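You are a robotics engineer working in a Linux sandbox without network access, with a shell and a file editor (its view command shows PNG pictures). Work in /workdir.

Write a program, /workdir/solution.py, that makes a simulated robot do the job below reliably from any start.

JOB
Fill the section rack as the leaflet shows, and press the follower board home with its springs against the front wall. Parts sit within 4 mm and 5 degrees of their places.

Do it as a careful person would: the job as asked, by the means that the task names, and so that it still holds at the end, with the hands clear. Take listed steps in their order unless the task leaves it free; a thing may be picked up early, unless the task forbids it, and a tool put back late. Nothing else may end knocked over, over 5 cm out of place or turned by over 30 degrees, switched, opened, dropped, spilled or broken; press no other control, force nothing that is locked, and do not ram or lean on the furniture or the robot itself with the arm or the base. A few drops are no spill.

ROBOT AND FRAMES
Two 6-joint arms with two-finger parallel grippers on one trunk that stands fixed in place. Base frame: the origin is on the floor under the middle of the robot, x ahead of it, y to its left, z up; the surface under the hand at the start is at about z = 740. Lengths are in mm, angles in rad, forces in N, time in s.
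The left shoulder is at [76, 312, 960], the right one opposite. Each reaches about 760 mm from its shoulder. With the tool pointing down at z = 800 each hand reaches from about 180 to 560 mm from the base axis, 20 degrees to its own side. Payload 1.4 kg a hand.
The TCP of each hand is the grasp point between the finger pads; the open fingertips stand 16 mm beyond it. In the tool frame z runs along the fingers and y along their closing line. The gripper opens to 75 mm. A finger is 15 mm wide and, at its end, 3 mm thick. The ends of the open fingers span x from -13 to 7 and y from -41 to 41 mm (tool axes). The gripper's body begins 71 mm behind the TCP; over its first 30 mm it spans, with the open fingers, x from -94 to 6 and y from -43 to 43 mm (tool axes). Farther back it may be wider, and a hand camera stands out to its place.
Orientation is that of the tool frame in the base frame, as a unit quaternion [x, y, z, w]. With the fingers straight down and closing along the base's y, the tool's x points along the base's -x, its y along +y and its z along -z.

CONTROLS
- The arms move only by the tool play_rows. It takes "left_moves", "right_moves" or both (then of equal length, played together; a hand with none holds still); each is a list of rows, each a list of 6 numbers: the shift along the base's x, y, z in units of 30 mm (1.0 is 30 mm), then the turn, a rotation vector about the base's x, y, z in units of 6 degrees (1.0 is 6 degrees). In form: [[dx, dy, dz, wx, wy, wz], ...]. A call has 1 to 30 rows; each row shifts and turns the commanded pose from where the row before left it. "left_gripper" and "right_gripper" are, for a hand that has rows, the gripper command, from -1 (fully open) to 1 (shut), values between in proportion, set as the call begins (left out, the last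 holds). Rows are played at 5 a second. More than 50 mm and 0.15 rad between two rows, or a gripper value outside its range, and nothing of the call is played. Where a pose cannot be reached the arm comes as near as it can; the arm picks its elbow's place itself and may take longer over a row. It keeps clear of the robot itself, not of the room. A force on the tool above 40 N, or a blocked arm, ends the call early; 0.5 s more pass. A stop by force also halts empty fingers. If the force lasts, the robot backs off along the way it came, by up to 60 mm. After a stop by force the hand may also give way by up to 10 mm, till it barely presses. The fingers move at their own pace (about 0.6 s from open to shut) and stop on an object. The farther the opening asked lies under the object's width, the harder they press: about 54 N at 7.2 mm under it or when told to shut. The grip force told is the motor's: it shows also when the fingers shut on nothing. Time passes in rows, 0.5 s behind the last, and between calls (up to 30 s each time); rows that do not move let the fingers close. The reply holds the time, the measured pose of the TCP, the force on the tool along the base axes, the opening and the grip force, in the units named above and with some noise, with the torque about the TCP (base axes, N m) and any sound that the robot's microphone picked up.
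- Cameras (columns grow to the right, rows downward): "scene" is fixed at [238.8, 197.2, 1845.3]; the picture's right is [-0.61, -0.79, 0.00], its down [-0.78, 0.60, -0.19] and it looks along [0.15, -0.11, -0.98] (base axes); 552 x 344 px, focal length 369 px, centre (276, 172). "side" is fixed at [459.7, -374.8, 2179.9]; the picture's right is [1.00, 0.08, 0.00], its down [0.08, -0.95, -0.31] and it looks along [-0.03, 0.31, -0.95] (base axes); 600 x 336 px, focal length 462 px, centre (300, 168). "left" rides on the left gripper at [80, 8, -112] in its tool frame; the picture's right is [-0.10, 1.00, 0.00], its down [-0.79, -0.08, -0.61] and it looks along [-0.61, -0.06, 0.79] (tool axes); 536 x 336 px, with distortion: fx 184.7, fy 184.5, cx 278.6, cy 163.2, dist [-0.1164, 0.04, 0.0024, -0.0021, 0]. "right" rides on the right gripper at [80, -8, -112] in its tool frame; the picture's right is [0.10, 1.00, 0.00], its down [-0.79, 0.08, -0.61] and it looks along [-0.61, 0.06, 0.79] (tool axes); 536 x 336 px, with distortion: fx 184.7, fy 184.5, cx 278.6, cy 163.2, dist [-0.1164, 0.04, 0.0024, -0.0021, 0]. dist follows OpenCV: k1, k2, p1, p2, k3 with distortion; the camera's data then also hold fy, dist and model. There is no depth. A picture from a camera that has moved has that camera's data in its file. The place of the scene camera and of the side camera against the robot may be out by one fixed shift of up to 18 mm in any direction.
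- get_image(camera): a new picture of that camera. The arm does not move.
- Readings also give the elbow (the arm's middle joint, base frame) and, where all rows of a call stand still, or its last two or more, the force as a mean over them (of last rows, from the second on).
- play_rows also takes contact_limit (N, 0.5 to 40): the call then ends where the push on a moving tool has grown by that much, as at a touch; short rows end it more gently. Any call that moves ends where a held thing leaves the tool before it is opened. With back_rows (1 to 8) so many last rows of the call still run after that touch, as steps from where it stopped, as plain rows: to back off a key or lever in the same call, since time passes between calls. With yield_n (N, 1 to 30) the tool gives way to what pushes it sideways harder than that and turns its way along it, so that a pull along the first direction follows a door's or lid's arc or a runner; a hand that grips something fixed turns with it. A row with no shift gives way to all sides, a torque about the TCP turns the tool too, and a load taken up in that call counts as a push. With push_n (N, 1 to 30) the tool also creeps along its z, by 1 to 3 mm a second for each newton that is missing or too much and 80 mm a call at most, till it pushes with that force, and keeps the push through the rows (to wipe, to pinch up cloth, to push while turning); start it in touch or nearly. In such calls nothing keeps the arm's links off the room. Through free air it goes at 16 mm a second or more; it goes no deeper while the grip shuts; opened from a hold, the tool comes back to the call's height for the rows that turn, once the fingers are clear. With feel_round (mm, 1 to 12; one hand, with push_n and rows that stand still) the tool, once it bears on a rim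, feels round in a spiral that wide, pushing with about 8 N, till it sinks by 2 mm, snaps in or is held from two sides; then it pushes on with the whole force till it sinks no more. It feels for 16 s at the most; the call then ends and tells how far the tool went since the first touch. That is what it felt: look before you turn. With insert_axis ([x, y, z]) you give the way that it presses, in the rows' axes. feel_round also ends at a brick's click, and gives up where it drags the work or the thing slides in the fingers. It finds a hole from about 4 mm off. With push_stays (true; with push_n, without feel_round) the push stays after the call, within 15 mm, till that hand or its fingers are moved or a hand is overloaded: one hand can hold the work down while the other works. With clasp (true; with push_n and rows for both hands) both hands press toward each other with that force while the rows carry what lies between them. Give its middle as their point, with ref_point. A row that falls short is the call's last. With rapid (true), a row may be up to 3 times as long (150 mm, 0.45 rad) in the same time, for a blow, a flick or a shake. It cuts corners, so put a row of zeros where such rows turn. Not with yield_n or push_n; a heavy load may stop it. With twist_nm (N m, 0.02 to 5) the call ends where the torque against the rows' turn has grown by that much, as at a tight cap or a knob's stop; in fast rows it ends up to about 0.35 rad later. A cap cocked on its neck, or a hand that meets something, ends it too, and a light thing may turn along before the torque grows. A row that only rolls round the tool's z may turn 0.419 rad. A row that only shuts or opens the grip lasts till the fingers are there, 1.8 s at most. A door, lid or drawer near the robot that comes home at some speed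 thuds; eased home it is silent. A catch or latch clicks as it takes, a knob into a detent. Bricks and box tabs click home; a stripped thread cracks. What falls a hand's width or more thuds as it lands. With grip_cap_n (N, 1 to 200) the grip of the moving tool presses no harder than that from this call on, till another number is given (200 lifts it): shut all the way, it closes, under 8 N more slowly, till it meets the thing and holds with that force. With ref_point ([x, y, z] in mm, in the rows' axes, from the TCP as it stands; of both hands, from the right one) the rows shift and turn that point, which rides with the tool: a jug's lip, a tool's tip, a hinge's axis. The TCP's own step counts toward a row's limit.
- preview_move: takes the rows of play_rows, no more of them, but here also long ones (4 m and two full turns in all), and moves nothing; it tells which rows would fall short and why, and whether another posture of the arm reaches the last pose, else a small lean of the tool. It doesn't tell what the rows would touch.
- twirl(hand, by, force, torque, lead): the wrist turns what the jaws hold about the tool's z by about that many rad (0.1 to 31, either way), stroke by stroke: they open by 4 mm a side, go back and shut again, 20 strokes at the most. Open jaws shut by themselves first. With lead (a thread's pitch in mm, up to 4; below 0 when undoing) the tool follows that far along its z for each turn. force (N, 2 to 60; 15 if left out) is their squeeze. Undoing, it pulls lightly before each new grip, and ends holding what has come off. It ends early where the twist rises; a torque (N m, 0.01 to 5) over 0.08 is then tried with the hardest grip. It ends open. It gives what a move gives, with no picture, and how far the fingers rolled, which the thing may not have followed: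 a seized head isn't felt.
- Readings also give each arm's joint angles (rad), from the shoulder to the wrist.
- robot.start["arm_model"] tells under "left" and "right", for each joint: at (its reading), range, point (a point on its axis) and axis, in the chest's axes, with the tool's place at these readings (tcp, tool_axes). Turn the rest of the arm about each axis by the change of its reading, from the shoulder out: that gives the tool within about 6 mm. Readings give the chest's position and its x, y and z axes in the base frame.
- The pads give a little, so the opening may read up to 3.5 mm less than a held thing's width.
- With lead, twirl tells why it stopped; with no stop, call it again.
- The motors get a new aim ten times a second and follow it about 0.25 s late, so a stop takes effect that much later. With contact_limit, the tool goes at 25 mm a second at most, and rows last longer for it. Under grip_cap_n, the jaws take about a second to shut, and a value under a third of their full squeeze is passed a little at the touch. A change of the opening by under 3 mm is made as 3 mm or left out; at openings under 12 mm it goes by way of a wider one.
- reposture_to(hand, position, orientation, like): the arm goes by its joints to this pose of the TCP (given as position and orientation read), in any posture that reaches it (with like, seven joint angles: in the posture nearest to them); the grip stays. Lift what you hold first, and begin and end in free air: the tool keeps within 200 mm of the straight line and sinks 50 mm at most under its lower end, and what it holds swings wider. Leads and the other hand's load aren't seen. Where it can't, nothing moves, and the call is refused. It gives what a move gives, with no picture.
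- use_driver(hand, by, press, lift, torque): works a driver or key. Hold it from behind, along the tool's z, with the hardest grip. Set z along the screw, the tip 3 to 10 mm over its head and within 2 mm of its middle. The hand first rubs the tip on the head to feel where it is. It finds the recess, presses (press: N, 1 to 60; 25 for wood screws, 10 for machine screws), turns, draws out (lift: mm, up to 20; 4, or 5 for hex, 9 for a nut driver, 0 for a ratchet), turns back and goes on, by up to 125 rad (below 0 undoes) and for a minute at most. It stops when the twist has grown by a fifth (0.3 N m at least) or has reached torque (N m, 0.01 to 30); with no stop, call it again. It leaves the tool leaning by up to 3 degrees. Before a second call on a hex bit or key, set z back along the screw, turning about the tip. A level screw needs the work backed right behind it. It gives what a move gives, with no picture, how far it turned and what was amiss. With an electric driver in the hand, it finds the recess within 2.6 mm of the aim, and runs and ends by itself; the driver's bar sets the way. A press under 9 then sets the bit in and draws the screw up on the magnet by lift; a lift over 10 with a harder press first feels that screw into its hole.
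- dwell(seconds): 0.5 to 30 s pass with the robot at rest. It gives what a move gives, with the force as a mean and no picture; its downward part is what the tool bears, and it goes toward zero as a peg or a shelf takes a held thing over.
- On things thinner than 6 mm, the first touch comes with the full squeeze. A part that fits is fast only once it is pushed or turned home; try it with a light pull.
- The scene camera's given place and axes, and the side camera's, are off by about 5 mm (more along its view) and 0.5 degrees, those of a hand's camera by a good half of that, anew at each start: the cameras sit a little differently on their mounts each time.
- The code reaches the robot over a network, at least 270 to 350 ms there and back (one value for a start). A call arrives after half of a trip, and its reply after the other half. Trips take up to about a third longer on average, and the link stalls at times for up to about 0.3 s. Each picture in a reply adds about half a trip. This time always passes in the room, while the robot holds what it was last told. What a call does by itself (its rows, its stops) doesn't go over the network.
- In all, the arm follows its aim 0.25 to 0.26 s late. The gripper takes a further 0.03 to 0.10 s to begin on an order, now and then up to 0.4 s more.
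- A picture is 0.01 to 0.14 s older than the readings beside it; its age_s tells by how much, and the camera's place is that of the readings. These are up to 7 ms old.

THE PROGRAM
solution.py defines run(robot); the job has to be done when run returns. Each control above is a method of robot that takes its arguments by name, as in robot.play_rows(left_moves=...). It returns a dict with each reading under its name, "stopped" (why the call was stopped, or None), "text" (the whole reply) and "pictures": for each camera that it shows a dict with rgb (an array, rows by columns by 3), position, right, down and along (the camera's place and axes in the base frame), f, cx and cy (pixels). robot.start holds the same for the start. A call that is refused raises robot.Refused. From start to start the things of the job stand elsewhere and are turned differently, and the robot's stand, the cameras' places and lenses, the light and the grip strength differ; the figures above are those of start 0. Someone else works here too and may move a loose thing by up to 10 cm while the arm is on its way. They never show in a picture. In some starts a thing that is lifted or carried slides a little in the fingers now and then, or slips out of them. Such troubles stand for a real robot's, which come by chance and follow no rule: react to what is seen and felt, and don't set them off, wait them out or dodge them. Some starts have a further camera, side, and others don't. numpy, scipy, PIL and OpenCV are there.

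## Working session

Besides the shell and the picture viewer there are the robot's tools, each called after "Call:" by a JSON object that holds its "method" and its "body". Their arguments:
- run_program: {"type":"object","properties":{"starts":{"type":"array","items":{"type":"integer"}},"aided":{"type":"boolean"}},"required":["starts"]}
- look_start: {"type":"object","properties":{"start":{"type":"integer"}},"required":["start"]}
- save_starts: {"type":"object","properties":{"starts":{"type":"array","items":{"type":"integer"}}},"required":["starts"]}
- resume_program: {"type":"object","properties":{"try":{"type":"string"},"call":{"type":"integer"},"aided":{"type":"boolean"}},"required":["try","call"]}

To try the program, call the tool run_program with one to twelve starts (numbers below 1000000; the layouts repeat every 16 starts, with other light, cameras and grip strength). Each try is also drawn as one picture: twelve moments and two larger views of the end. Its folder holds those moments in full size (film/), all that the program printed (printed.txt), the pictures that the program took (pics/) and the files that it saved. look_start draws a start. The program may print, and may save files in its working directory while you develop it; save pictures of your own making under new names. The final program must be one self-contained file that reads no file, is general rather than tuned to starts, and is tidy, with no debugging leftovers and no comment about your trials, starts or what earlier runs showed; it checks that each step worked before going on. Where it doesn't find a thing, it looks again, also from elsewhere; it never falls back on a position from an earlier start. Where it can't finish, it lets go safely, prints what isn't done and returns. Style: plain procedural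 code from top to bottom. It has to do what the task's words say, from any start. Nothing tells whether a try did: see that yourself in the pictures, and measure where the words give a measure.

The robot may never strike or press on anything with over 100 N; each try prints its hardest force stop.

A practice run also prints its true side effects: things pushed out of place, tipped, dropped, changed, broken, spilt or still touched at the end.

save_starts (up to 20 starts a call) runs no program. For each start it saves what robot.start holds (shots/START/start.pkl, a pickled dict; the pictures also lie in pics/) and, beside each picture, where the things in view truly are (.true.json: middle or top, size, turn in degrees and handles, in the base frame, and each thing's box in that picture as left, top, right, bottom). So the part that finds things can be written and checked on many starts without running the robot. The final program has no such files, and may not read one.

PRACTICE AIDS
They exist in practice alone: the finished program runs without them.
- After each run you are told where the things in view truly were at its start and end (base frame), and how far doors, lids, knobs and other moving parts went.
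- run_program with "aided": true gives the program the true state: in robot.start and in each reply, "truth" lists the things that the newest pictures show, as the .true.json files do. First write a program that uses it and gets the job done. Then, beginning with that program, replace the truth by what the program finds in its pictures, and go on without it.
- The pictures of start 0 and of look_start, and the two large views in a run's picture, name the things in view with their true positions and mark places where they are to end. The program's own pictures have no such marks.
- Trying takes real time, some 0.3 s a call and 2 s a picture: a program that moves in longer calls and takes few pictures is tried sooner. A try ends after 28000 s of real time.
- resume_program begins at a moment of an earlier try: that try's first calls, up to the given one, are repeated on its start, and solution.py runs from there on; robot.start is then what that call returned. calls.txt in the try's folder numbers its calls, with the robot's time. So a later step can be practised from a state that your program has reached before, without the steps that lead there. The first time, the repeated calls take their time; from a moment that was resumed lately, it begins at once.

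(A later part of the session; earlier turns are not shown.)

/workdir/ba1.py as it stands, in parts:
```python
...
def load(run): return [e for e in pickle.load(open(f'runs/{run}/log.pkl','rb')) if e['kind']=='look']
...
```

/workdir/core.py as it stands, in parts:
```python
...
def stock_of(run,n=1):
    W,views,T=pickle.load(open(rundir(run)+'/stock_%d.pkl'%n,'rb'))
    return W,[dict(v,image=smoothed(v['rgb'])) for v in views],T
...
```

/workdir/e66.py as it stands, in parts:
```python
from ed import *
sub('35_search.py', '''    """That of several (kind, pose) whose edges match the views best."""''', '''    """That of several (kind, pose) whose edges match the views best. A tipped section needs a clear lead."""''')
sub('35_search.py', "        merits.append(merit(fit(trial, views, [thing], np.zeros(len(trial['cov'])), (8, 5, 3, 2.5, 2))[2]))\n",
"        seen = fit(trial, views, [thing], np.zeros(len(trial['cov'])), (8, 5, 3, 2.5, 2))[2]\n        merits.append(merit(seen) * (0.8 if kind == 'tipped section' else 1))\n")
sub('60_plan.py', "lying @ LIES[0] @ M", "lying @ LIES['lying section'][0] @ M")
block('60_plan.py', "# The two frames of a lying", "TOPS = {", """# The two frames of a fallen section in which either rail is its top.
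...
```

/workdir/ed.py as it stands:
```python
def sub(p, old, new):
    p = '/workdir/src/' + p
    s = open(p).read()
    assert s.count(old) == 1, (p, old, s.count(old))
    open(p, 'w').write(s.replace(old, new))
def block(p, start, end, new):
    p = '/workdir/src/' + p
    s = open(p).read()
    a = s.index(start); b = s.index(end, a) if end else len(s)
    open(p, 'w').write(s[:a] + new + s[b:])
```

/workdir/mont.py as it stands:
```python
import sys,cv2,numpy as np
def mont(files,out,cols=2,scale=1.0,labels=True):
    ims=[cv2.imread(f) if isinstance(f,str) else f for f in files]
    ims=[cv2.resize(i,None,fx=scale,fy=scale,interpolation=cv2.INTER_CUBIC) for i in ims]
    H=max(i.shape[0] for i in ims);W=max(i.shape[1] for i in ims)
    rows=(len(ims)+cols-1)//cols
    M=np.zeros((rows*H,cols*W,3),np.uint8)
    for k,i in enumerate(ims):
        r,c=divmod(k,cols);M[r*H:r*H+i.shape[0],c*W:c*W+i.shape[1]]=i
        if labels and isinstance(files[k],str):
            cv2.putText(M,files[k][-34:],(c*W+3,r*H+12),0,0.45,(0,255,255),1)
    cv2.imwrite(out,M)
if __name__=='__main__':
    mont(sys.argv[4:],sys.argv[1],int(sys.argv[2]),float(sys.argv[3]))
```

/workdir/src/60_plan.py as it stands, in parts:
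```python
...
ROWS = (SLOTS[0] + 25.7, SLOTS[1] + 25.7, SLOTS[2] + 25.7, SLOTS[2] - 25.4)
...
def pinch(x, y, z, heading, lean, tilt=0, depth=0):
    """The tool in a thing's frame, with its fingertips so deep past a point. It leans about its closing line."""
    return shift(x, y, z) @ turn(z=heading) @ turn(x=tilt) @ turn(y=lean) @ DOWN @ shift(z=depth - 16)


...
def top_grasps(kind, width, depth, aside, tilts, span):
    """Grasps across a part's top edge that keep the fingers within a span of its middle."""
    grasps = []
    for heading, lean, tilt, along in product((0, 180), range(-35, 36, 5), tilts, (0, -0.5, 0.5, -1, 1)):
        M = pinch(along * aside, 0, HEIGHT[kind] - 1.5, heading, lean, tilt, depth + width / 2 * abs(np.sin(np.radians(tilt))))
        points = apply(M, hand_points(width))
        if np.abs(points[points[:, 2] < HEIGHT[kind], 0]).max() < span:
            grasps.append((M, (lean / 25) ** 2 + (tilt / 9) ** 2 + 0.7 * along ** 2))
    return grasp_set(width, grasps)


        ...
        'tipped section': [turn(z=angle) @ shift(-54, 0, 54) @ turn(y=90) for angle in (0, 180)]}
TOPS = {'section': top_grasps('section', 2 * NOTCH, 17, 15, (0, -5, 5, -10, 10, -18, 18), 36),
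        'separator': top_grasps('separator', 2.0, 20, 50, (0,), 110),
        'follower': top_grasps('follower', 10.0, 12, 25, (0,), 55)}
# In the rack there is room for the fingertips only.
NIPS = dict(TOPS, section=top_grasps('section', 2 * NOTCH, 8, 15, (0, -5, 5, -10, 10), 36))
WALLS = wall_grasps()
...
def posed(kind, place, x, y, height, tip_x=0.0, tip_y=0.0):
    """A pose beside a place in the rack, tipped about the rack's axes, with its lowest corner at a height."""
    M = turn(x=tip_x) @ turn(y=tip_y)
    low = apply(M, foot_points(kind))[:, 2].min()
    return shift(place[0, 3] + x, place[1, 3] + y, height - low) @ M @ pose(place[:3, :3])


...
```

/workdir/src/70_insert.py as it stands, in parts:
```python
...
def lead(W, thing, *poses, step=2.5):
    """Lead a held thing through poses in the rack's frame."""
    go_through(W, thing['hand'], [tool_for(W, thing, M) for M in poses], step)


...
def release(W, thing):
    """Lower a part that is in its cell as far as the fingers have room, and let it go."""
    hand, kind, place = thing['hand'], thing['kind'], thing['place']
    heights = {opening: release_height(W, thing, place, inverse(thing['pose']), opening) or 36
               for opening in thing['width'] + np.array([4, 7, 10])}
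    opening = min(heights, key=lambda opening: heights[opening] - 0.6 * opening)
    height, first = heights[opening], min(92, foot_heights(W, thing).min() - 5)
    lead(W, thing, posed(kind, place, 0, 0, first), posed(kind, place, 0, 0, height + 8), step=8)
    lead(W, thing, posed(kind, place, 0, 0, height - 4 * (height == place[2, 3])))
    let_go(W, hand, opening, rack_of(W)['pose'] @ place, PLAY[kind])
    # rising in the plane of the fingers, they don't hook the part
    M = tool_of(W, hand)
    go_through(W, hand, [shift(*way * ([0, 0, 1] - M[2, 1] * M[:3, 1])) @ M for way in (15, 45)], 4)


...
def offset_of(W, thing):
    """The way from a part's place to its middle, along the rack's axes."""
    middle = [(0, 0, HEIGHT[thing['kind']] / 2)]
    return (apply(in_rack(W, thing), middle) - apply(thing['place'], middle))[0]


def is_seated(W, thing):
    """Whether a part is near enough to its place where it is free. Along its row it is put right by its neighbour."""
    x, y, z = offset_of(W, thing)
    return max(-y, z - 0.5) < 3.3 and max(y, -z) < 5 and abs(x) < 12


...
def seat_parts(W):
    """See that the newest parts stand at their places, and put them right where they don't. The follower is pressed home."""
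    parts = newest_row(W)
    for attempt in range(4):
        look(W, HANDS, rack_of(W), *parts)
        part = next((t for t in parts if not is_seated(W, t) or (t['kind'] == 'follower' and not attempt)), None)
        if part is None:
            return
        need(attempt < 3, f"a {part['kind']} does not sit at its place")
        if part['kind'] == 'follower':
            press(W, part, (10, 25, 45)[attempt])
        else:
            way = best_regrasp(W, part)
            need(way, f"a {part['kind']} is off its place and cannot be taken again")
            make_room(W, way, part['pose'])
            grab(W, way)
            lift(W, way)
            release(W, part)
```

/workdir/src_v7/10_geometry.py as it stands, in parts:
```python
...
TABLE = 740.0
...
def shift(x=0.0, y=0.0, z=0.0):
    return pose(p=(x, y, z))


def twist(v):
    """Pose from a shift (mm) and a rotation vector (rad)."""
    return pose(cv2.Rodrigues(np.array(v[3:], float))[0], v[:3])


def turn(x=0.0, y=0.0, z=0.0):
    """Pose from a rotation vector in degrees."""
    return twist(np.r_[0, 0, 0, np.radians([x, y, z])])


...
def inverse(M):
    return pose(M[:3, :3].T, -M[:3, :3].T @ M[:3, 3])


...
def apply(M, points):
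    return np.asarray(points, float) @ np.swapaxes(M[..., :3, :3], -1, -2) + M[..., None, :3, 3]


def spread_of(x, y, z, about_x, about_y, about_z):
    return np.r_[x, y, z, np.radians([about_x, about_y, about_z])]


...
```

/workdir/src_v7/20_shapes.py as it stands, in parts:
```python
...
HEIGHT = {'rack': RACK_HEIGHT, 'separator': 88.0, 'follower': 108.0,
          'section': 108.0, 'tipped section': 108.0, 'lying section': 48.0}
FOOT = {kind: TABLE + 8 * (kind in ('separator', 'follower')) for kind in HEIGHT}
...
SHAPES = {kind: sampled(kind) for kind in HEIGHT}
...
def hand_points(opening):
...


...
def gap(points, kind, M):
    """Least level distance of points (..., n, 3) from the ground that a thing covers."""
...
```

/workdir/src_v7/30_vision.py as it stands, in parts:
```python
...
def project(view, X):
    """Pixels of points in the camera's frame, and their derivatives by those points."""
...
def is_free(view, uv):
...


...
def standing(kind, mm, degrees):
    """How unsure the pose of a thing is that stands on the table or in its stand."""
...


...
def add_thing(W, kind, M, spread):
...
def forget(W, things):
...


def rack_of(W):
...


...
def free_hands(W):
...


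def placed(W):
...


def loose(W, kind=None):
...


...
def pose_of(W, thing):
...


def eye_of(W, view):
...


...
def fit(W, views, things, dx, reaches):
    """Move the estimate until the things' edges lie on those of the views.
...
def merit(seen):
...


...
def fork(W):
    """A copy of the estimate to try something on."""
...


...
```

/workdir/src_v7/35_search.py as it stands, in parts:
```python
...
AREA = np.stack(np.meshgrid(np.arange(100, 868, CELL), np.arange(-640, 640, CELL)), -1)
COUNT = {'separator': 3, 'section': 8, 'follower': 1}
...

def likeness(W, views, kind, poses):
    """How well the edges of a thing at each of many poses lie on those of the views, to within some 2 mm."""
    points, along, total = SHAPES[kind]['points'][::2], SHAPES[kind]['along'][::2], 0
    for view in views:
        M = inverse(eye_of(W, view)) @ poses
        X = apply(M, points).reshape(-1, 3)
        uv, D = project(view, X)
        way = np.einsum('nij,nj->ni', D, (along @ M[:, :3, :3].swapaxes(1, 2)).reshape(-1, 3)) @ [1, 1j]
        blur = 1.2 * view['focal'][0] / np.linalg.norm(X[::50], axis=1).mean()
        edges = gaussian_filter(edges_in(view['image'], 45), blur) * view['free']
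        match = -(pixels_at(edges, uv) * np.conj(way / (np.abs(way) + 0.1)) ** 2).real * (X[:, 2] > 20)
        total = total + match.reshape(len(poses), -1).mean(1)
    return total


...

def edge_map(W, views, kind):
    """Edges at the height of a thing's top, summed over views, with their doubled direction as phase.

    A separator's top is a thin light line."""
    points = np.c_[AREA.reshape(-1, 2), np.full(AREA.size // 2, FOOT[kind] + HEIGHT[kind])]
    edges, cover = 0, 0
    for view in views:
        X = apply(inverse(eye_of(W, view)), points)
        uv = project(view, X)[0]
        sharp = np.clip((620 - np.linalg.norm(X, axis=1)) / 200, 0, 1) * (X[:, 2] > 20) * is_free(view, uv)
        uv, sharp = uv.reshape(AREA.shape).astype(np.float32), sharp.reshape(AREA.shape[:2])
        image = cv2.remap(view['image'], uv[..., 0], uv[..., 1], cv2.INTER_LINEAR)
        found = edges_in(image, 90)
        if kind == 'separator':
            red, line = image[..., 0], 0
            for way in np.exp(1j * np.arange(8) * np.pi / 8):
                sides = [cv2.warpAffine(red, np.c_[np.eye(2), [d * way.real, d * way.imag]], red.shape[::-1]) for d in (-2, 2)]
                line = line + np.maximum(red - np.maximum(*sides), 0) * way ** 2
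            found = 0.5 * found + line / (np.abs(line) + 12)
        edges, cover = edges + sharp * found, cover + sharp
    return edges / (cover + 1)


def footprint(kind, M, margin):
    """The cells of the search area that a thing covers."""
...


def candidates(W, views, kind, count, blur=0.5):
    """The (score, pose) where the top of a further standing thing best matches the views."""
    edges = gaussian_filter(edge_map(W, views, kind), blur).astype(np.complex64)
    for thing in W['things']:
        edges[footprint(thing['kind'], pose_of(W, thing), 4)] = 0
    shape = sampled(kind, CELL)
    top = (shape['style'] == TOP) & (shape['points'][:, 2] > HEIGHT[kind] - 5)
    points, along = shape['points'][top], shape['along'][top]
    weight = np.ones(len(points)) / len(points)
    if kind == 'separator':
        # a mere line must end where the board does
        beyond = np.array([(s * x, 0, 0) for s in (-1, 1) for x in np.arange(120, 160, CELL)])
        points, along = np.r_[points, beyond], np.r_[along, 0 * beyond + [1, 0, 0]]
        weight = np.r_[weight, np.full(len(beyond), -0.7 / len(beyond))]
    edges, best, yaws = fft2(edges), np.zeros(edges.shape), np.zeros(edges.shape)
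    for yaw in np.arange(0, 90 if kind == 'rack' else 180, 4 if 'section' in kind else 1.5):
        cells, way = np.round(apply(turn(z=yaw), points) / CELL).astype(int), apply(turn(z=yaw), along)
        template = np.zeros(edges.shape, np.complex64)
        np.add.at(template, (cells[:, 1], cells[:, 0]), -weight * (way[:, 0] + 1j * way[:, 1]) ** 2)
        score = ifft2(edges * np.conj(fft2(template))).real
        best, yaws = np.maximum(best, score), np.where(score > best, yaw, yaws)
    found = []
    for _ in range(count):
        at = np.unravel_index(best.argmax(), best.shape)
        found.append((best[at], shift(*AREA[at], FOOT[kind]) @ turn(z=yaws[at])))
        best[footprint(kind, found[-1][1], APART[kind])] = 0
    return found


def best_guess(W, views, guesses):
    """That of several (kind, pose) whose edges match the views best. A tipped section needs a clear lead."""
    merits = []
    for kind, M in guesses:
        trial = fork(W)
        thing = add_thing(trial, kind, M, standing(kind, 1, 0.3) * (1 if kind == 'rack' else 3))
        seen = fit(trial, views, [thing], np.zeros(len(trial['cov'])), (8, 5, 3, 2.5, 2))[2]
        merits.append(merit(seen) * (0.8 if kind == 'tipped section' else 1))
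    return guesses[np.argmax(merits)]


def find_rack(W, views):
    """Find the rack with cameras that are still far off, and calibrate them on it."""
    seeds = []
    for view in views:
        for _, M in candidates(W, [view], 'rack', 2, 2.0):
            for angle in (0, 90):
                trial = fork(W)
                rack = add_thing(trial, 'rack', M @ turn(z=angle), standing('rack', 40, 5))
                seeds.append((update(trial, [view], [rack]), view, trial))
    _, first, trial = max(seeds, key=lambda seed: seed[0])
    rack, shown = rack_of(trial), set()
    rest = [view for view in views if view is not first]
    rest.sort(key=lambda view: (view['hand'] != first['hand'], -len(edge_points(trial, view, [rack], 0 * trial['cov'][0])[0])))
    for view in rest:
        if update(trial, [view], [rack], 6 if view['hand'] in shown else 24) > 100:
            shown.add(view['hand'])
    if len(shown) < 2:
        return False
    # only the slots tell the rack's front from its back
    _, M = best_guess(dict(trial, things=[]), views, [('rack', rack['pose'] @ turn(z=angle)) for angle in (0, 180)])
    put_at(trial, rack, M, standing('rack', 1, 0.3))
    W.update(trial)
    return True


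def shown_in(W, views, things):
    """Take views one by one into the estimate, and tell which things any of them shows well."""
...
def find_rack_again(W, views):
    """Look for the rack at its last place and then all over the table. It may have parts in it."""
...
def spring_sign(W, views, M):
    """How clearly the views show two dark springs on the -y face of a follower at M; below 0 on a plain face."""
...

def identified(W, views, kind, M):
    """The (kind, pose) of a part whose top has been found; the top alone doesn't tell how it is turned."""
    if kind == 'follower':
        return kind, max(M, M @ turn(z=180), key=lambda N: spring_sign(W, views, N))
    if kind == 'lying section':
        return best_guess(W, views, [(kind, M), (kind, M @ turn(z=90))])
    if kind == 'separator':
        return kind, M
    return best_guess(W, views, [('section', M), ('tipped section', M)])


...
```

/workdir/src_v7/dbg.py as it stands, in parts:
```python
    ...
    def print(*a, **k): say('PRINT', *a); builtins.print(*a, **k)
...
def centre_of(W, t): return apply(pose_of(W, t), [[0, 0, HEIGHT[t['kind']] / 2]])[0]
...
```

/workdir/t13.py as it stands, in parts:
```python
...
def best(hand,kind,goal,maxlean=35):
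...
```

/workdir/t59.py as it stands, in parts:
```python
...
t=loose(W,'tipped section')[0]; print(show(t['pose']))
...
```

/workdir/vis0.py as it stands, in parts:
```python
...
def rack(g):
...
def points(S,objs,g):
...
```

```bash
cd /workdir && export OMP_NUM_THREADS=1 OPENBLAS_NUM_THREADS=1; rm -rf src_v8; cp -r src src_v8; cat > e70.py <<'E'
from ed import *
block('35_search.py','def best_guess','def find_rack(','''def trial_fit(W, views, kind, M, spread):
    """The pose, count of edge points and share of matched ones that views give a further thing at about M."""
    trial = fork(W)
    thing = add_thing(trial, kind, M, spread)
    dx, _, seen = fit(trial, views, [thing], np.zeros(len(trial['cov'])), (8, 5, 3, 2.5, 2))
    return M @ twist(dx[thing['at']]), *seen[0]


def best_guess(W, views, guesses):
    """The (kind, pose, share) of that guess whose edges match the views best. A tipped section needs a clear lead."""
    results = []
    for kind, M in guesses:
        _, count, share = trial_fit(W, views, kind, M, standing(kind, 1, 0.3) * (1 if kind == 'rack' else 3))
        results.append((merit([(count, share)]) * (0.8 if kind == 'tipped section' else 1), kind, M, share))
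    return max(results, key=lambda result: result[0])[1:]


''')
sub('35_search.py',"    _, M = best_guess(dict(trial, things=[]), views, [('rack', rack['pose'] @ turn(z=angle)) for angle in (0, 180)])",
"    M = best_guess(dict(trial, things=[]), views, [('rack', rack['pose'] @ turn(z=angle)) for angle in (0, 180)])[1]")
block('35_search.py','def identified',None,'''def guesses_for(W, views, kind, M):
    """The (kind, pose) that a part may have whose top has been found; the top alone doesn't tell how it is turned."""
    if kind == 'follower':
        return [(kind, max(M, M @ turn(z=180), key=lambda N: spring_sign(W, views, N)))]
    if kind == 'lying section':
        return [(kind, M), (kind, M @ turn(z=90))]
    return [('section', M), ('tipped section', M)]


def missing(W, kind):
    part = kind.split()[-1]
    return COUNT[part] - sum(t['kind'].endswith(part) for t in W['things'])


def parts_of(W, views, kind):
    """The (kind, pose) of further parts with the top of a kind. Their other edges must bear them out, unless they are thin."""
    for score, M in candidates(W, views, kind, missing(W, kind) + 3):
        if kind == 'separator':
            yield from [(kind, M)] * int(score > 0.29)
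        else:
            found, M, share = best_guess(W, views, guesses_for(W, views, kind, M))
            yield from [(found, M)] * int(score + share > 0.86)


def find_parts(W, views):
    """Find anew all parts that aren't in the rack. Returns whether none is missing."""
    forget(W, loose(W))
    for kind in ('section', 'follower', 'separator', 'tipped section', 'lying section'):
        found = list(islice(parts_of(W, views, kind), missing(W, kind)))
        things = [add_thing(W, kind, M, standing(kind, 4, 2)) for kind, M in found]
        if things and kind != 'separator':
            shown_in(W, views, things)
    return not any(missing(W, kind) for kind in COUNT)
''')
sub('60_plan.py',"points[points[:, 2] < HEIGHT[kind], 0]).max() < span","points[points[:, 2] < HEIGHT[kind] + 3, 0]).max() < span")
E
python3 - <<'E'
from core import *
def show_(G):
    return len(G['poses']), sorted({(round(np.degrees(np.arcsin(M[0,2]*np.sign(M[0,0]))))) for M in G['poses']})
for k in TOPS: print(k,show_(TOPS[k]))
print(show_(NIPS['section']))
E
python3 e70.py; python3 - <<'E'
from core import *
def show_(G):
    return len(G['poses']), sorted({(round(np.degrees(np.arcsin(M[0,2]*np.sign(M[0,0]))))) for M in G['poses']})
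for k in TOPS: print(k,show_(TOPS[k]))
print(show_(NIPS['section']))
for h,l in ((180,-25),(180,25),(0,-25),(0,25),(180,-20),(180,20)):
  for a in (0,7.5,-7.5,15,-15):
    M=pinch(a,0,106.5,h,l,0,17); p=apply(M,hand_points(38.8))
    print(h,l,a,M[:3,3].round(1),[np.abs(p[p[:,2]<108+d,0]).max().round() for d in (0,3,6)],end=' | ')
  print()
E
```

```text
section (822, [-35, -30, -25, -20, -15, -10, -5, 0, 5, 10, 15, 20, 25, 30])
separator (144, [-35, -30, -25, -20, -15, -10, -5, 0, 5, 10, 15, 20, 25, 30, 35])
follower (140, [-35, -30, -25, -20, -15, -10, -5, 0, 5, 10, 15, 20, 25, 30])
(706, [-35, -30, -25, -20, -15, -10, -5, 0, 5, 10, 15, 20, 25, 30, 35])
section (718, [-35, -30, -25, -20, -15, -10, -5, 0, 5, 10, 15, 20, 25, 30])
separator (132, [-35, -30, -25, -20, -15, -10, -5, 0, 5, 10, 15, 20, 25, 30, 35])
follower (140, [-35, -30, -25, -20, -15, -10, -5, 0, 5, 10, 15, 20, 25, 30])
(672, [-35, -30, -25, -20, -15, -10, -5, 0, 5, 10, 15, 20, 25, 30])
180 -25 0 [ -0.4   0.  105.6] [np.float64(10.0), np.float64(10.0), np.float64(11.0)] | 180 -25 7.5 [  7.1   0.  105.6] [np.float64(16.0), np.float64(17.0), np.float64(18.0)] | 180 -25 -7.5 [ -7.9   0.  105.6] [np.float64(17.0), np.float64(17.0), np.float64(17.0)] | 180 -25 15 [ 14.6   0.  105.6] [np.float64(23.0), np.float64(24.0), np.float64(26.0)] | 180 -25 -15 [-15.4   0.  105.6] [np.float64(25.0), np.float64(25.0), np.float64(25.0)] | 
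180 25 0 [  0.4  -0.  105.6] [np.float64(17.0), np.float64(24.0), np.float64(31.0)] | 180 25 7.5 [  7.9  -0.  105.6] [np.float64(21.0), np.float64(21.0), np.float64(23.0)] | 180 25 -7.5 [ -7.1  -0.  105.6] [np.float64(24.0), np.float64(31.0), np.float64(38.0)] | 180 25 15 [ 15.4  -0.  105.6] [np.float64(29.0), np.float64(29.0), np.float64(29.0)] | 180 25 -15 [-14.6  -0.  105.6] [np.float64(32.0), np.float64(39.0), np.float64(46.0)] | 
0 -25 0 [  0.4   0.  105.6] [np.float64(10.0), np.float64(10.0), np.float64(11.0)] | 0 -25 7.5 [  7.9   0.  105.6] [np.float64(17.0), np.float64(17.0), np.float64(17.0)] | 0 -25 -7.5 [ -7.1   0.  105.6] [np.float64(16.0), np.float64(17.0), np.float64(18.0)] | 0 -25 15 [ 15.4   0.  105.6] [np.float64(25.0), np.float64(25.0), np.float64(25.0)] | 0 -25 -15 [-14.6   0.  105.6] [np.float64(23.0), np.float64(24.0), np.float64(26.0)] | 
0 25 0 [ -0.4   0.  105.6] [np.float64(17.0), np.float64(24.0), np.float64(31.0)] | 0 25 7.5 [  7.1   0.  105.6] [np.float64(24.0), np.float64(31.0), np.float64(38.0)] | 0 25 -7.5 [ -7.9   0.  105.6] [np.float64(21.0), np.float64(21.0), np.float64(23.0)] | 0 25 15 [ 14.6   0.  105.6] [np.float64(32.0), np.float64(39.0), np.float64(46.0)] | 0 25 -15 [-15.4   0.  105.6] [np.float64(29.0), np.float64(29.0), np.float64(29.0)] | 
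180 -20 0 [ -0.3   0.  105.6] [np.float64(9.0), np.float64(9.0), np.float64(10.0)] | 180 -20 7.5 [  7.2   0.  105.6] [np.float64(15.0), np.float64(16.0), np.float64(17.0)] | 180 -20 -7.5 [ -7.8   0.  105.6] [np.float64(16.0), np.float64(16.0), np.float64(17.0)] | 180 -20 15 [ 14.7   0.  105.6] [np.float64(23.0), np.float64(24.0), np.float64(25.0)] | 180 -20 -15 [-15.3   0.  105.6] [np.float64(24.0), np.float64(24.0), np.float64(25.0)] | 
180 20 0 [  0.3  -0.  105.6] [np.float64(17.0), np.float64(20.0), np.float64(27.0)] | 180 20 7.5 [  7.8  -0.  105.6] [np.float64(20.0), np.float64(20.0), np.float64(20.0)] | 180 20 -7.5 [ -7.2  -0.  105.6] [np.float64(24.0), np.float64(28.0), np.float64(34.0)] | 180 20 15 [ 15.3  -0.  105.6] [np.float64(27.0), np.float64(27.0), np.float64(27.0)] | 180 20 -15 [-14.7  -0.  105.6] [np.float64(32.0), np.float64(35.0), np.float64(42.0)] | 
```

```bash
cd /workdir && export OMP_NUM_THREADS=1 OPENBLAS_NUM_THREADS=1; cat > e71.py <<'E'
from ed import *
sub('60_plan.py',"(0, -5, 5, -10, 10, -18, 18), 36)","(0, -5, 5, -10, 10, -18, 18), 29)")
sub('60_plan.py',"(0, -5, 5, -10, 10), 36)","(0, -5, 5, -10, 10), 29)")
sub('70_insert.py','''    lead(W, thing, posed(kind, place, 0, 0, first), posed(kind, place, 0, 0, height + 8), step=8)
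    lead(W, thing, posed(kind, place, 0, 0, height - 4 * (height == place[2, 3])))
''','''    # the front row is open to the front, and is leant against its separator
    y = 1.5 * (place[1, 3] == ROWS[-1])
    lead(W, thing, posed(kind, place, 0, y, first), posed(kind, place, 0, y, height + 8), step=8)
    lead(W, thing, posed(kind, place, 0, y, height - 4 * (height == place[2, 3])))
''')
sub('70_insert.py','''        part = next((t for t in parts if not is_seated(W, t) or (t['kind'] == 'follower' and not attempt)), None)
        if part is None:
            return
''','''        amiss = [t for t in parts if not is_seated(W, t) or (t['kind'] == 'follower' and not attempt)]
        if not amiss:
            return
        part = max(amiss, key=lambda t: (t['kind'] == 'follower', np.linalg.norm(offset_of(W, t)[1:])))
''')
E
python3 e71.py; cat t31.py; cat t57.py t59.py | head -60
```

```text
import core
from core import *
from plan_draw import draw
def world(n):
    W=pickle.load(open('v/W%d.pkl'%(48+n),'rb')); W['unchecked']=[]
    forget(W,W['things'])
    for k,M in truth_of(n): add_thing(W,k,M,standing(k,1,1))
    note_table(W)
    return W
S=[];EX=[]
def fmove(W,way):
    t=way['thing']; S.append('[%s %s%d %s %.1f (%.0f,%.0f)>(%.0f,%.0f,%.0f)]'%({3.0:'wall',11.5:'drag'}.get(way['width'],'move'),t['kind'][:3],W['things'].index(t),way['hand'][0],way['cost'],*t['pose'][:2,3],*way['goal'][:2,3],yaw_of(inverse(t['pose'])@way['goal'])))
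    moved_to(W,t,way['goal'],np.zeros(6)); EX.append((t['kind'],way['goal']))
def fpick(W,way):
    t=way['thing']; t.update(hand=way['hand'],pose=inverse(way['grasp']))
    if way['goal'][2,3]>500: S.append('offer %s %.1f'%(way['hand'],way['cost'])); return
    q=joints_for(way['hand'],W['cal'][way['hand']],rack_of(W)['pose']@posed(t['kind'],way['goal'],0,0,110)@way['grasp'])
    h=release_height(W,t,way['goal'],way['grasp'],way['width']+4)
    S.append('%s%d:%.1f/%.0f/h%.0f'%(way['hand'][0],W['things'].index(t),way['cost'],np.degrees(q[2]),h-way['goal'][2,3]))
def finsert(W,t,place):
    t['place']=place; t['hand']=None; t['pose']=rack_of(W)['pose']@place
core.move,core.drag,core.lift,core.insert=fmove,fmove,fpick,finsert
core.hand_over=fpick
core.make_room=core.grab=core.seat_parts=lambda *a:0
if __name__=='__main__':
  for n in map(int,sys.argv[1:]):
    S.clear();EX.clear(); W=world(n); t0=t1=time.time()
    try: bring_rack_near(W); t1=time.time(); fill_rack(W)
    except Trouble as e: S.append('TROUBLE %s'%e)
    print(n,'%.0fs+%.0fs'%(t1-t0,time.time()-t1),' '.join(S),flush=True)
    cv2.imwrite('v/plan%02d.png'%n,draw(truth_of(n),str(n),extra=EX))
from core import *
import re
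from multiprocessing import Pool
# re-estimate logged looks (by caller) and compare with the truth
def job(a):
    run,n,old,who=a
    W,views,wanted=look_of(run,n); t0=time.process_time()
    estimate(W,views,wanted,who in('insert','set_down','hand_over')); t=wanted[-1]
    m=re.search(r'T \[(.*?)\] tilt (\d+)',truth_rel(W,t))
    if not m: return None
    T=np.array(m.group(1).split()+[m.group(2)],float); T[3]=min(T[3],180-T[3])
    if t['kind']=='follower': T[:3]+=in_rack(W,t)[:3,1]*5.6
    M=in_rack(W,t); c=np.r_[apply(M,[[0,0,HEIGHT[t['kind']]/2]])[0],np.degrees(np.arccos(M[2,2]))]
    return run,n,t['kind']+' '+who,old-T,c-T,t['seen'][1],time.process_time()-t0,t['seen'][0]
jobs=[]
for f in sorted(glob.glob('/workdir/runs/%s/out.txt'%sys.argv[3])):
    for b in open(f).read().split('\n-- ')[1:]:
        for m in re.finditer(r'(\d+) (%s) .*? c \[(.*?)\].*?rot \[(.*?)\]'%sys.argv[2],b):
            if b[:3] in sys.argv[1]: jobs.append((f.split('/')[-2],int(m.group(1)),np.r_[np.array(m.group(3).split(),float),np.hypot(*np.array(m.group(4).split(),float)[:2])],m.group(2)))
jobs=jobs[::int(sys.argv[4])]
with Pool(os.cpu_count()) as p: R=[r for r in p.map(job,jobs) if r]
for r in R:
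    if np.abs(r[4]).max()>float(sys.argv[5]) or r[5]<0.5 or r[7]<18: print(r[0],r[1],r[2],r[3].round(1),r[4].round(1),'%.2f %.1fs n%d'%r[5:])
print(len(R),'rms old',np.sqrt(np.mean([r[3]**2 for r in R],0)),'new',np.sqrt(np.mean([r[4]**2 for r in R],0)),'share',np.percentile([r[5] for r in R],[0,10,50]),'time',np.mean([r[6] for r in R]))
from core import *
W,views,T=stock_of('043_start132',15); find_rack_again(W,views); find_parts(W,views)
t=loose(W,'tipped section')[0]; print(show(t['pose']))
for lie in LIES['tipped section']: print(apply(lie,[(0,0,0),(0,0,108),(54,0,54)]))
t0=time.time(); w=best_righting(W); print(time.time()-t0,w['hand'],w['cost'],show(w['grasp']),show(w['goal']),show(t['pose']@w['lie']@w['grasp']))
```

```bash
cd /workdir && export OMP_NUM_THREADS=1 OPENBLAS_NUM_THREADS=1; cat ex/drop.py; cat > t67.py <<'E'
from core import *
seen=set()
for f in sorted(glob.glob('runs/04[1349]_*/stock_*.pkl'),key=lambda f:(f.split('/')[1],int(f.split('_')[-1][:-4]))):
    W,views,T=pickle.load(open(f,'rb'))
    if not T or len(free_hands(W))<2: continue
    last={}
    r=[t for t in T if t['name']=='section rack']
    if not r: continue
    R=inverse(shift(*r[-1]['centre'][:2],TABLE)@turn(z=r[-1]['yaw']))
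    for t in T[-30:]:
        if t['name']!='comb section': continue
        z=t['centre'][2]; c=apply(R,[t['centre']])[0]
        if (z==794 and t['tilt']%90==0) or z==764 or (z==800 and t['tilt']%180==0): continue
        key=(f.split('/')[1],tuple(np.round(np.array(t['centre'])/8)))
        if key in seen: continue
        seen.add(key); print(f[5:],len(views),t['centre'],'rel',c.round(),'tilt',t['tilt'],'yaw',t['yaw'],t['foot_top_z'],t['size'] if 'size' in t else '')
print(t)
E
python3 t67.py | cut -c1-200
```

```text
DROP = {}; RNG = np.random.default_rng(int(time.time() * 1000) % 100000)
@wrap('lift')
def _(f, W, way):
    f(W, way); DROP.clear()
    if way['thing']['kind'] == 'section' and way['thing']['place'] is None and RNG.random() < 0.5: DROP[way['hand']] = int(RNG.integers(5, 34))
@wrap('let_go')
def _(f, *a):
    DROP.clear(); f(*a)
def dropping(s, **k):
    hand = 'left' if 'left_moves' in k else 'right'; rows = k[hand + '_moves']; g = Counted.__getattr__(s, 'play_rows')
    if hand in DROP:
        if DROP[hand] < len(rows):
            n = DROP.pop(hand)
            if n: g(**{hand + '_moves': rows[:n]})
            r = dict(g(**{hand + '_moves': rows[n:n + 3], hand + '_gripper': -1})); r['stopped'] = 'test drop'
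            say('DROP at', r[hand + '_position']); return r
        DROP[hand] -= len(rows)
    return g(**k)
Counted.play_rows = dropping
@wrap('take_stock')
def _(f, W):
    f(W)
    T = W['robot'].get_image(camera='scene').get('truth') or []
    say('   odd:', [(t['centre'], t['tilt'], t['foot_top_z']) for t in T if KINDS.get(t['name']) in COUNT and 3 < t['tilt'] < 177 or t['name'] == 'comb section' and t['foot_top_z'][0] > 750], 'found', len(W['things']))
def work(W):
    for k in range(14):
        try:
            clear_hands(W); take_stock(W); put_back(W, ['section']); bring_rack_near(W); fill_rack(W)
            return True
        except (Trouble, W['robot'].Refused) as trouble:
            print(f'Taking a fresh look, since {trouble}.')
            if 'missing' in str(trouble) or W['reading']['t'] > 3300: return False
041_start120/stock_16.pkl 18 [445.0, 240.0, 766.0] rel [ -32. -280.   26.] tilt 90 yaw -79.0 [740.0, 791.0] [108.0, 48.0, 108.0]
043_start131/stock_11.pkl 53 [394.0, -230.0, 798.0] rel [216. -15.  58.] tilt 31 yaw -74.0 [739.0, 857.0] [108.0, 48.0, 108.0]
043_start133/stock_2.pkl 18 [231.0, -137.0, 796.0] rel [ 177. -129.   56.] tilt 4 yaw -39.0 [740.0, 852.0] [108.0, 48.0, 108.0]
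044_start136/stock_8.pkl 36 [344.0, -69.0, 868.0] rel [ 40.  48. 128.] tilt 90 yaw -6.0 [844.0, 892.0] [108.0, 48.0, 108.0]
044_start136/stock_13.pkl 36 [339.0, -28.0, 869.0] rel [ 50.   8. 129.] tilt 116 yaw -8.0 [824.0, 914.0] [108.0, 48.0, 108.0]
044_start136/stock_20.pkl 35 [335.0, -27.0, 869.0] rel [ 54.   8. 129.] tilt 116 yaw -8.0 [824.0, 914.0] [108.0, 48.0, 108.0]
044_start137/stock_12.pkl 53 [389.0, 64.0, 876.0] rel [ 46.  24. 136.] tilt 94 yaw -78.0 [840.0, 912.0] [108.0, 48.0, 108.0]
044_start137/stock_18.pkl 51 [468.0, 76.0, 909.0] rel [ 26. 101. 169.] tilt 3 yaw -93.0 [854.0, 965.0] [108.0, 48.0, 108.0]
044_start137/stock_18.pkl 51 [382.0, 58.0, 878.0] rel [ 52.  18. 138.] tilt 98 yaw -86.0 [837.0, 919.0] [108.0, 48.0, 108.0]
044_start137/stock_27.pkl 52 [385.0, 76.0, 868.0] rel [ 34.  20. 128.] tilt 90 yaw -60.0 [844.0, 892.0] [108.0, 48.0, 108.0]
044_start138/stock_9.pkl 53 [501.0, 46.0, 880.0] rel [-54. 109. 140.] tilt 76 yaw -87.0 [843.0, 916.0] [108.0, 48.0, 108.0]
044_start138/stock_12.pkl 54 [373.0, 206.0, 766.0] rel [-221.  -10.   26.] tilt 90 yaw 103.0 [740.0, 791.0] [108.0, 48.0, 108.0]
044_start138/stock_15.pkl 54 [241.0, 195.0, 761.0] rel [-217. -143.   21.] tilt 90 yaw -2.0 [733.0, 788.0] [108.0, 48.0, 108.0]
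044_start138/stock_32.pkl 53 [455.0, -59.0, 873.0] rel [ 47.  58. 133.] tilt 69 yaw -89.0 [828.0, 918.0] [108.0, 48.0, 108.0]
044_start139/stock_10.pkl 52 [431.0, 133.0, 864.0] rel [-29.  22. 124.] tilt 90 yaw 7.0 [836.0, 892.0] [108.0, 48.0, 108.0]
044_start140/stock_16.pkl 18 [468.0, 364.0, 780.0] rel [-420.   94.   40.] tilt 92 yaw 105.0 [740.0, 820.0] [108.0, 48.0, 108.0]
044_start140/stock_28.pkl 52 [447.0, 216.0, 779.0] rel [-274.   62.   39.] tilt 89 yaw -84.0 [740.0, 818.0] [108.0, 48.0, 108.0]
044_start143/stock_39.pkl 23 [0.0, -334.0, 24.0] rel [ 466. -400. -716.] tilt 90 yaw 164.0 [0.0, 48.0] [108.0, 48.0, 108.0]
{'name': 'sprung follower board', 'centre': [425.0, -404.0, 802.0], 'size': [216.0, 21.0, 108.0], 'yaw': -180.0, 'tilt': 0, 'foot_top_z': [748.0, 856.0]}
```

```bash
cd /workdir && export OMP_NUM_THREADS=1 OPENBLAS_NUM_THREADS=1; cat > e72.py <<'E'
from ed import *
sub('35_search.py','''def edge_map(W, views, kind):
    """Edges at the height of a thing's top, summed over views, with their doubled direction as phase.
''','''def edge_map(W, views, kind, foot):
    """Edges at the height of a thing's top, summed over views, with their doubled direction as phase.
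''')
sub('35_search.py',"np.full(AREA.size // 2, FOOT[kind] + HEIGHT[kind])]","np.full(AREA.size // 2, foot + HEIGHT[kind])]")
sub('35_search.py','''def candidates(W, views, kind, count, blur=0.5):
    """The (score, pose) where the top of a further standing thing best matches the views."""
    edges = gaussian_filter(edge_map(W, views, kind), blur).astype(np.complex64)
    for thing in W['things']:
        edges[footprint(thing['kind'], pose_of(W, thing), 4)] = 0
''','''def candidates(W, views, kind, count, blur=0.5, raised_by=0):
    """The (score, pose) where the top of a further thing, on the table or raised above it, best matches the views."""
    foot = FOOT[kind] + raised_by
    edges = gaussian_filter(edge_map(W, views, kind, foot), blur).astype(np.complex64)
    for thing in W['things'][raised_by > 0:] if raised_by < 90 else []:
        edges[footprint(thing['kind'], pose_of(W, thing), 4)] = 0
''')
sub('35_search.py',"shift(*AREA[at], FOOT[kind])","shift(*AREA[at], foot)")
E
python3 e72.py; cat > t68.py <<'E'
import core
from core import *
from multiprocessing import Pool
CASES=[('041_start120',16),('043_start131',11),('044_start136',8),('044_start136',20),('044_start137',12),('044_start137',18),('044_start137',27),('044_start138',9),('044_start138',15),('044_start138',32),('044_start139',10),('044_start140',16),('044_start140',28),('044_start143',39)]
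def prep(c):
    W,views,T=stock_of(*c); views=views[-18:]
    ok=find_rack_again(W,views); find_parts(W,views)
    for v in views: v.pop('slopes',None)
    pickle.dump((W,views,T[-60:]),open('v/odd_%s_%d.pkl'%c,'wb'))
    return c,ok,missing(W,'section'),[t['kind'][:3] for t in loose(W)]
if __name__=='__main__':
  with Pool(2) as p:
    for r in p.imap(prep,CASES): print(r)
E
time python3 t68.py
```

```text
(('041_start120', 16), True, 0, ['sec', 'sec', 'fol', 'sec'])
(('043_start131', 11), True, 1, ['sec', 'sec', 'sec', 'sec', 'sec', 'sec', 'sec', 'fol'])
(('044_start136', 8), True, 1, ['sec', 'sec', 'sec', 'sec', 'sec', 'sec', 'sec', 'fol'])
(('044_start136', 20), True, 1, ['sec', 'sec', 'sec', 'sec', 'sec', 'sec', 'sec', 'fol'])
(('044_start137', 12), True, 1, ['sec', 'sec', 'sec', 'sec', 'sec', 'fol', 'lyi'])
(('044_start137', 18), True, 2, ['sec', 'sec', 'sec', 'sec', 'fol', 'lyi'])
(('044_start137', 27), True, 1, ['sec', 'sec', 'sec', 'sec', 'fol', 'lyi', 'lyi'])
(('044_start138', 9), True, 1, ['sec', 'sec', 'sec', 'sec', 'sec', 'sec', 'fol'])
(('044_start138', 15), True, 1, ['sec', 'sec', 'sec', 'sec', 'fol', 'lyi', 'lyi'])
(('044_start138', 32), True, 1, ['sec', 'sec', 'sec', 'sec', 'fol', 'lyi', 'lyi'])
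(('044_start139', 10), True, 1, ['sec', 'sec', 'sec', 'sec', 'sec', 'sec', 'sec', 'fol'])
(('044_start140', 16), True, 1, ['sec', 'sec', 'sec', 'fol', 'lyi'])
(('044_start140', 28), True, 2, ['sec', 'fol', 'lyi', 'lyi'])
(('044_start143', 39), True, 0, ['sec', 'sec', 'sec', 'sec', 'fol', 'tip', 'lyi'])
real	1m51.738s
user	3m32.469s
sys	0m3.454s
```

```bash
cd /workdir && export OMP_NUM_THREADS=1 OPENBLAS_NUM_THREADS=1; cat > t69.py <<'E'
from core import *
for c in (('041_start120',16),('044_start143',39)):
    W,views,T=pickle.load(open('v/odd_%s_%d.pkl'%c,'rb'))
    print(c,sorted({(tuple(t['centre']),t['tilt']) for t in T if t['name']=='comb section'}))
    for t in loose(W):
        W2=fork(W); forget(W2,[W2['things'][W['things'].index(t)]])
        print('  ',t['kind'],centre_of(W,t).round(),trial_fit(W2,views,t['kind'],t['pose'],3*standing('section',1,.3))[1:])
    print([ (t['kind'][:3],centre_of(W,t).round()) for t in placed(W)])
E
python3 t69.py
```

```text
('041_start120', 16) [((249.0, 242.0, 794.0), 0), ((307.0, -112.0, 800.0), 0), ((314.0, -61.0, 800.0), 0), ((322.0, -11.0, 800.0), 0), ((414.0, -128.0, 800.0), 0), ((421.0, -76.0, 800.0), 0), ((445.0, 240.0, 766.0), 90), ((512.0, 227.0, 794.0), 0)]
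   section [247. 242. 794.] (803, np.float64(0.7574535361111912))
   section [510. 227. 794.] (1225, np.float64(0.6390151962259977))
   follower [ 425. -361.  802.] (1148, np.float64(0.7169060367893579))
   section [ 463. -111.  794.] (175, np.float64(0.7345985020500351))
[('sec', array([ 305., -112.,  800.])), ('sec', array([ 414., -128.,  800.])), ('sec', array([311., -62., 799.])), ('sec', array([423., -77., 799.])), ('sep', array([364., -96., 799.])), ('sep', array([371., -45., 802.])), ('sep', array([378.,   6., 802.])), ('sec', array([322., -12., 799.]))]
('044_start143', 39) [((0.0, -334.0, 24.0), 90), ((456.0, -106.0, 794.0), 0), ((477.0, 318.0, 764.0), 90), ((517.0, 44.0, 800.0), 0), ((524.0, 152.0, 800.0), 0), ((584.0, -130.0, 794.0), 0), ((676.0, -135.0, 794.0), 0), ((685.0, 230.0, 794.0), 0)]
   section [ 458. -103.  794.] (1299, np.float64(0.7248541648153513))
   section [ 586. -126.  794.] (1331, np.float64(0.6832061282026447))
   section [ 676. -130.  794.] (952, np.float64(0.6943252979074512))
   section [682. 235. 794.] (1287, np.float64(0.6386449820275066))
   follower [ 529. -257.  802.] (1858, np.float64(0.6531399086707635))
   tipped section [543. 133. 794.] (26, np.float64(0.6938822703440355))
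   lying section [473. 321. 764.] (1085, np.float64(0.720570055596294))
[('sec', array([519.,  43., 798.])), ('sec', array([524., 159., 799.])), ('sep', array([495., 102., 801.])), ('sep', array([444., 105., 802.])), ('sep', array([392., 108., 802.]))]
```

```bash
cd /workdir && export OMP_NUM_THREADS=1 OPENBLAS_NUM_THREADS=1; python3 - <<'E'
import pickle,numpy as np
R=pickle.load(open('t64.pkl','rb'))
print(np.percentile([x[6] for x in R if x[8]<12 and x[2]!='separator'],[0,1,5,50]))
E
cat > t70.py <<'E'
import core
from core import *
from t68 import CASES
from multiprocessing import Pool
ASTRAY = (('section', 6), ('section', 110), ('lying section', 0), ('lying section', 16), ('lying section', 102), ('lying section', 118))
def job(c):
    W,views,T=pickle.load(open('v/odd_%s_%d.pkl'%c,'rb')); t0=time.process_time(); out=[]
    TT={(tuple(t['centre']),t['tilt']) for t in T if t['name']=='comb section'}
    odd=[t for t in TT if min(np.linalg.norm(centre_of(W,x)-t[0]) for x in W['things'])>12]
    out.append('%s %s'%(c,odd))
    for kind,h in ASTRAY:
        for s,M in candidates(W,views,kind,2,1.0,h):
            cc=apply(M,[(0,0,HEIGHT[kind]/2)])[0]; d=min([np.linalg.norm(cc-t[0]) for t in odd]+[999])
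            if d<70 or s>0.27: out.append('     %s %d score %.2f d %.0f %s'%(kind[:3],h,s,d,cc.round()))
    return '\n'.join(out)+' %.0fs'%(time.process_time()-t0)
with Pool(2) as p:
    for r in p.imap(job,CASES[:-1]): print(r)
E
python3 t70.py
```

```text
[ 421.    528.25  607.   1063.5 ]
('041_start120', 16) [((445.0, 240.0, 766.0), 90)]
     lyi 0 score 0.39 d 6 [440. 242. 764.]
     lyi 0 score 0.29 d 234 [656. 138. 764.]
     lyi 16 score 0.31 d 24 [426. 246. 780.] 6s
('043_start131', 11) [((394.0, -230.0, 798.0), 31)]
     sec 6 score 0.23 d 8 [ 386. -232.  800.]
     lyi 0 score 0.18 d 34 [ 392. -228.  764.] 6s
('044_start136', 8) [((344.0, -69.0, 868.0), 90)]
     lyi 0 score 0.28 d 387 [654. 138. 764.]
     lyi 102 score 0.52 d 4 [344. -72. 866.]
     lyi 118 score 0.31 d 29 [330. -90. 882.] 6s
('044_start136', 20) [((335.0, -27.0, 869.0), 116)]
     lyi 102 score 0.28 d 19 [332. -46. 866.]
     lyi 118 score 0.24 d 24 [328.  -8. 882.] 6s
('044_start137', 12) [((389.0, 64.0, 876.0), 94)]
     lyi 102 score 0.37 d 12 [396.  62. 866.]
     lyi 118 score 0.33 d 10 [386.  72. 882.] 5s
('044_start137', 18) [((382.0, 58.0, 878.0), 98), ((468.0, 76.0, 909.0), 3)]
     sec 110 score 0.34 d 14 [478.  68. 904.]
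     lyi 102 score 0.34 d 13 [386.  58. 866.]
     lyi 118 score 0.37 d 11 [382.  68. 882.] 5s
('044_start137', 27) [((385.0, 76.0, 868.0), 90)]
     lyi 102 score 0.46 d 7 [390.  72. 866.] 5s
('044_start138', 9) [((501.0, 46.0, 880.0), 76)]
     lyi 102 score 0.25 d 16 [496.  40. 866.]
     lyi 118 score 0.23 d 7 [494.  46. 882.] 5s
('044_start138', 15) [((501.0, 46.0, 880.0), 76)]
     lyi 16 score 0.27 d 341 [ 726. -190.  780.]
     lyi 102 score 0.24 d 18 [496.  56. 866.]
     lyi 118 score 0.24 d 8 [494.  42. 882.] 6s
('044_start138', 32) [((455.0, -59.0, 873.0), 69)]
     lyi 102 score 0.26 d 19 [438. -56. 866.]
     lyi 118 score 0.23 d 16 [442. -58. 882.] 6s
('044_start139', 10) [((431.0, 133.0, 864.0), 90)]
     sec 6 score 0.33 d 231 [634. 222. 800.]
     lyi 16 score 0.31 d 260 [650. 246. 780.]
     lyi 102 score 0.44 d 12 [422. 140. 866.]
     lyi 118 score 0.31 d 36 [410. 156. 882.] 6s
('044_start140', 16) [((468.0, 364.0, 780.0), 92)]
     sec 6 score 0.27 d 518 [ 326. -134.  800.]
     lyi 0 score 0.36 d 22 [480. 374. 764.]
     lyi 16 score 0.35 d 4 [472. 366. 780.] 6s
('044_start140', 28) [((436.0, -5.0, 800.0), 0), ((447.0, 216.0, 779.0), 89), ((468.0, 364.0, 780.0), 92)]
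     sec 6 score 0.49 d 10 [446.  -2. 800.]
     sec 6 score 0.28 d 159 [ 326. -120.  800.]
     lyi 0 score 0.37 d 23 [480. 376. 764.]
     lyi 16 score 0.38 d 4 [472. 366. 780.] 6s
```

```bash
cd /workdir && export OMP_NUM_THREADS=1 OPENBLAS_NUM_THREADS=1; python3 - <<'E'
from ed import *
sub('35_search.py','''def likeness(W, views, kind, poses):
    """How well the edges of a thing at each of many poses lie on those of the views, to within some 2 mm."""''','''def likeness(W, views, kind, poses, mm=1.2):
    """How well the edges of a thing at each of many poses lie on those of the views, blurred by so much."""''')
sub('35_search.py',"blur = 1.2 * view","blur = mm * view")
E
cat > t71.py <<'E'
import core
from core import *
from t68 import CASES
from multiprocessing import Pool
ASTRAY = (('section', 6), ('section', 110), ('lying section', 8), ('lying section', 104), ('lying section', 118))
def tumbled(W, views, kind, M):
    middle = shift(z=HEIGHT[kind] / 2)
    near = sorted(views, key=lambda view: -len(view_points(W, view, kind, M)))[:8]
    for size in (1, 0.7, 0.5, 0.35, 0.2):
        moves = W['random'].normal(size=(500, 6)) * spread_of(10, 10, 8, 15, 15, 6) * size
        poses = M @ middle @ np.array([twist(v) for v in moves]) @ inverse(middle)
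        scores = likeness(W, near, kind, poses, 5 * size)
        M = M @ middle @ twist(moves[np.argsort(-scores)[:10]].mean(0)) @ inverse(middle)
    return M
def view_points(W,view,kind,M):
    X=apply(inverse(eye_of(W,view))@M,SHAPES[kind]['points']); uv=project(view,X)[0]
    return X[(X[:,2]>20)&is_free(view,uv)&(np.linalg.norm(X,axis=1)<450)]
def job(c):
    W,views,T=pickle.load(open('v/odd_%s_%d.pkl'%c,'rb')); t0=time.process_time(); out=[]
    forget(W,[t for t in loose(W) if gap(t['pose'][None,:3,3],'rack',rack_of(W)['pose'])==0])
    TT={(tuple(t['centre']),t['tilt']) for t in T if t['name']=='comb section'}
    odd=[t for t in TT if min(np.linalg.norm(centre_of(W,x)-t[0]) for x in W['things'])>12]
    out.append('%s %s'%(c,odd))
    for kind,h in ASTRAY:
        for s,M in candidates(W,views,kind,2,1.0,h):
            if s<0.2: continue
            N=tumbled(W,views,kind,M)
            r=[trial_fit(W,views,kind,N@turn(z=a),spread_of(3,3,3,3,3,2)) for a in (0,90)[:1+(kind!='section')]]
            N,count,share=max(r,key=lambda r:merit([r[1:]]))
            cc=apply(N,[(0,0,HEIGHT[kind]/2)])[0]; d=min([np.linalg.norm(cc-t[0]) for t in odd]+[999])
            if d<70 or share>0.42: out.append('     %s %d score %.2f d %.0f share %s n %d tilt %.0f'%(kind[:3],h,s,d,np.round([x[2] for x in r],2),count,np.degrees(np.arccos(N[2,2]))))
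    return '\n'.join(out)+' %.0fs'%(time.process_time()-t0)
if __name__=='__main__':
  with Pool(2) as p:
    for r in p.imap(job,CASES): print(r)
E
python3 t71.py
```

```text
('041_start120', 16) [((445.0, 240.0, 766.0), 90)]
     lyi 8 score 0.38 d 3 share [0.7  0.62] n 1047 tilt 2 14s
('043_start131', 11) [((394.0, -230.0, 798.0), 31)]
     sec 6 score 0.23 d 5 share [0.69] n 776 tilt 28 10s
('044_start136', 8) [((344.0, -69.0, 868.0), 90)]
     lyi 104 score 0.51 d 3 share [0.74 0.6 ] n 1079 tilt 1
     lyi 118 score 0.31 d 3 share [0.74 0.6 ] n 1079 tilt 1 13s
('044_start136', 20) [((335.0, -27.0, 869.0), 116)]
     lyi 104 score 0.27 d 2 share [0.69 0.55] n 656 tilt 26
     lyi 118 score 0.24 d 2 share [0.69 0.55] n 656 tilt 26 13s
('044_start137', 12) [((389.0, 64.0, 876.0), 94)]
     sec 6 score 0.26 d 320 share [0.71] n 819 tilt 1
     lyi 104 score 0.38 d 5 share [0.51 0.69] n 1259 tilt 10
     lyi 118 score 0.33 d 6 share [0.48 0.69] n 1262 tilt 10 12s
('044_start137', 18) [((382.0, 58.0, 878.0), 98), ((468.0, 76.0, 909.0), 3)]
     sec 110 score 0.34 d 7 share [0.59] n 1026 tilt 4
     lyi 104 score 0.34 d 6 share [0.6  0.69] n 823 tilt 14
     lyi 118 score 0.37 d 6 share [0.6  0.69] n 822 tilt 14 14s
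('044_start137', 27) [((385.0, 76.0, 868.0), 90)]
     sec 6 score 0.23 d 146 share [0.6] n 266 tilt 10
     lyi 104 score 0.44 d 6 share [0.59 0.71] n 1169 tilt 0 11s
('044_start138', 9) [((501.0, 46.0, 880.0), 76)]
     lyi 104 score 0.27 d 1 share [0.69 0.59] n 1539 tilt 15
     lyi 118 score 0.23 d 1 share [0.69 0.59] n 1539 tilt 15 11s
('044_start138', 15) [((501.0, 46.0, 880.0), 76)]
     lyi 104 score 0.24 d 2 share [0.59 0.71] n 1388 tilt 15
     lyi 118 score 0.24 d 2 share [0.59 0.71] n 1388 tilt 15 12s
('044_start138', 32) [((455.0, -59.0, 873.0), 69)]
     lyi 8 score 0.23 d 280 share [0.51 0.59] n 1528 tilt 56
     lyi 104 score 0.25 d 2 share [0.68 0.59] n 1394 tilt 21
     lyi 118 score 0.23 d 1 share [0.68 0.59] n 1394 tilt 21 13s
('044_start139', 10) [((431.0, 133.0, 864.0), 90)]
     lyi 104 score 0.42 d 7 share [0.7 0.6] n 1450 tilt 5
     lyi 118 score 0.31 d 7 share [0.7 0.6] n 1452 tilt 5 14s
('044_start140', 16) [((468.0, 364.0, 780.0), 92)]
     lyi 8 score 0.37 d 9 share [0.68 0.58] n 1259 tilt 15 8s
('044_start140', 28) [((436.0, -5.0, 800.0), 0), ((447.0, 216.0, 779.0), 89), ((468.0, 364.0, 780.0), 92)]
     sec 6 score 0.49 d 12 share [0.75] n 545 tilt 3
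     lyi 8 score 0.39 d 9 share [0.65 0.59] n 1214 tilt 16 12s
('044_start143', 39) [((0.0, -334.0, 24.0), 90)] 9s
```

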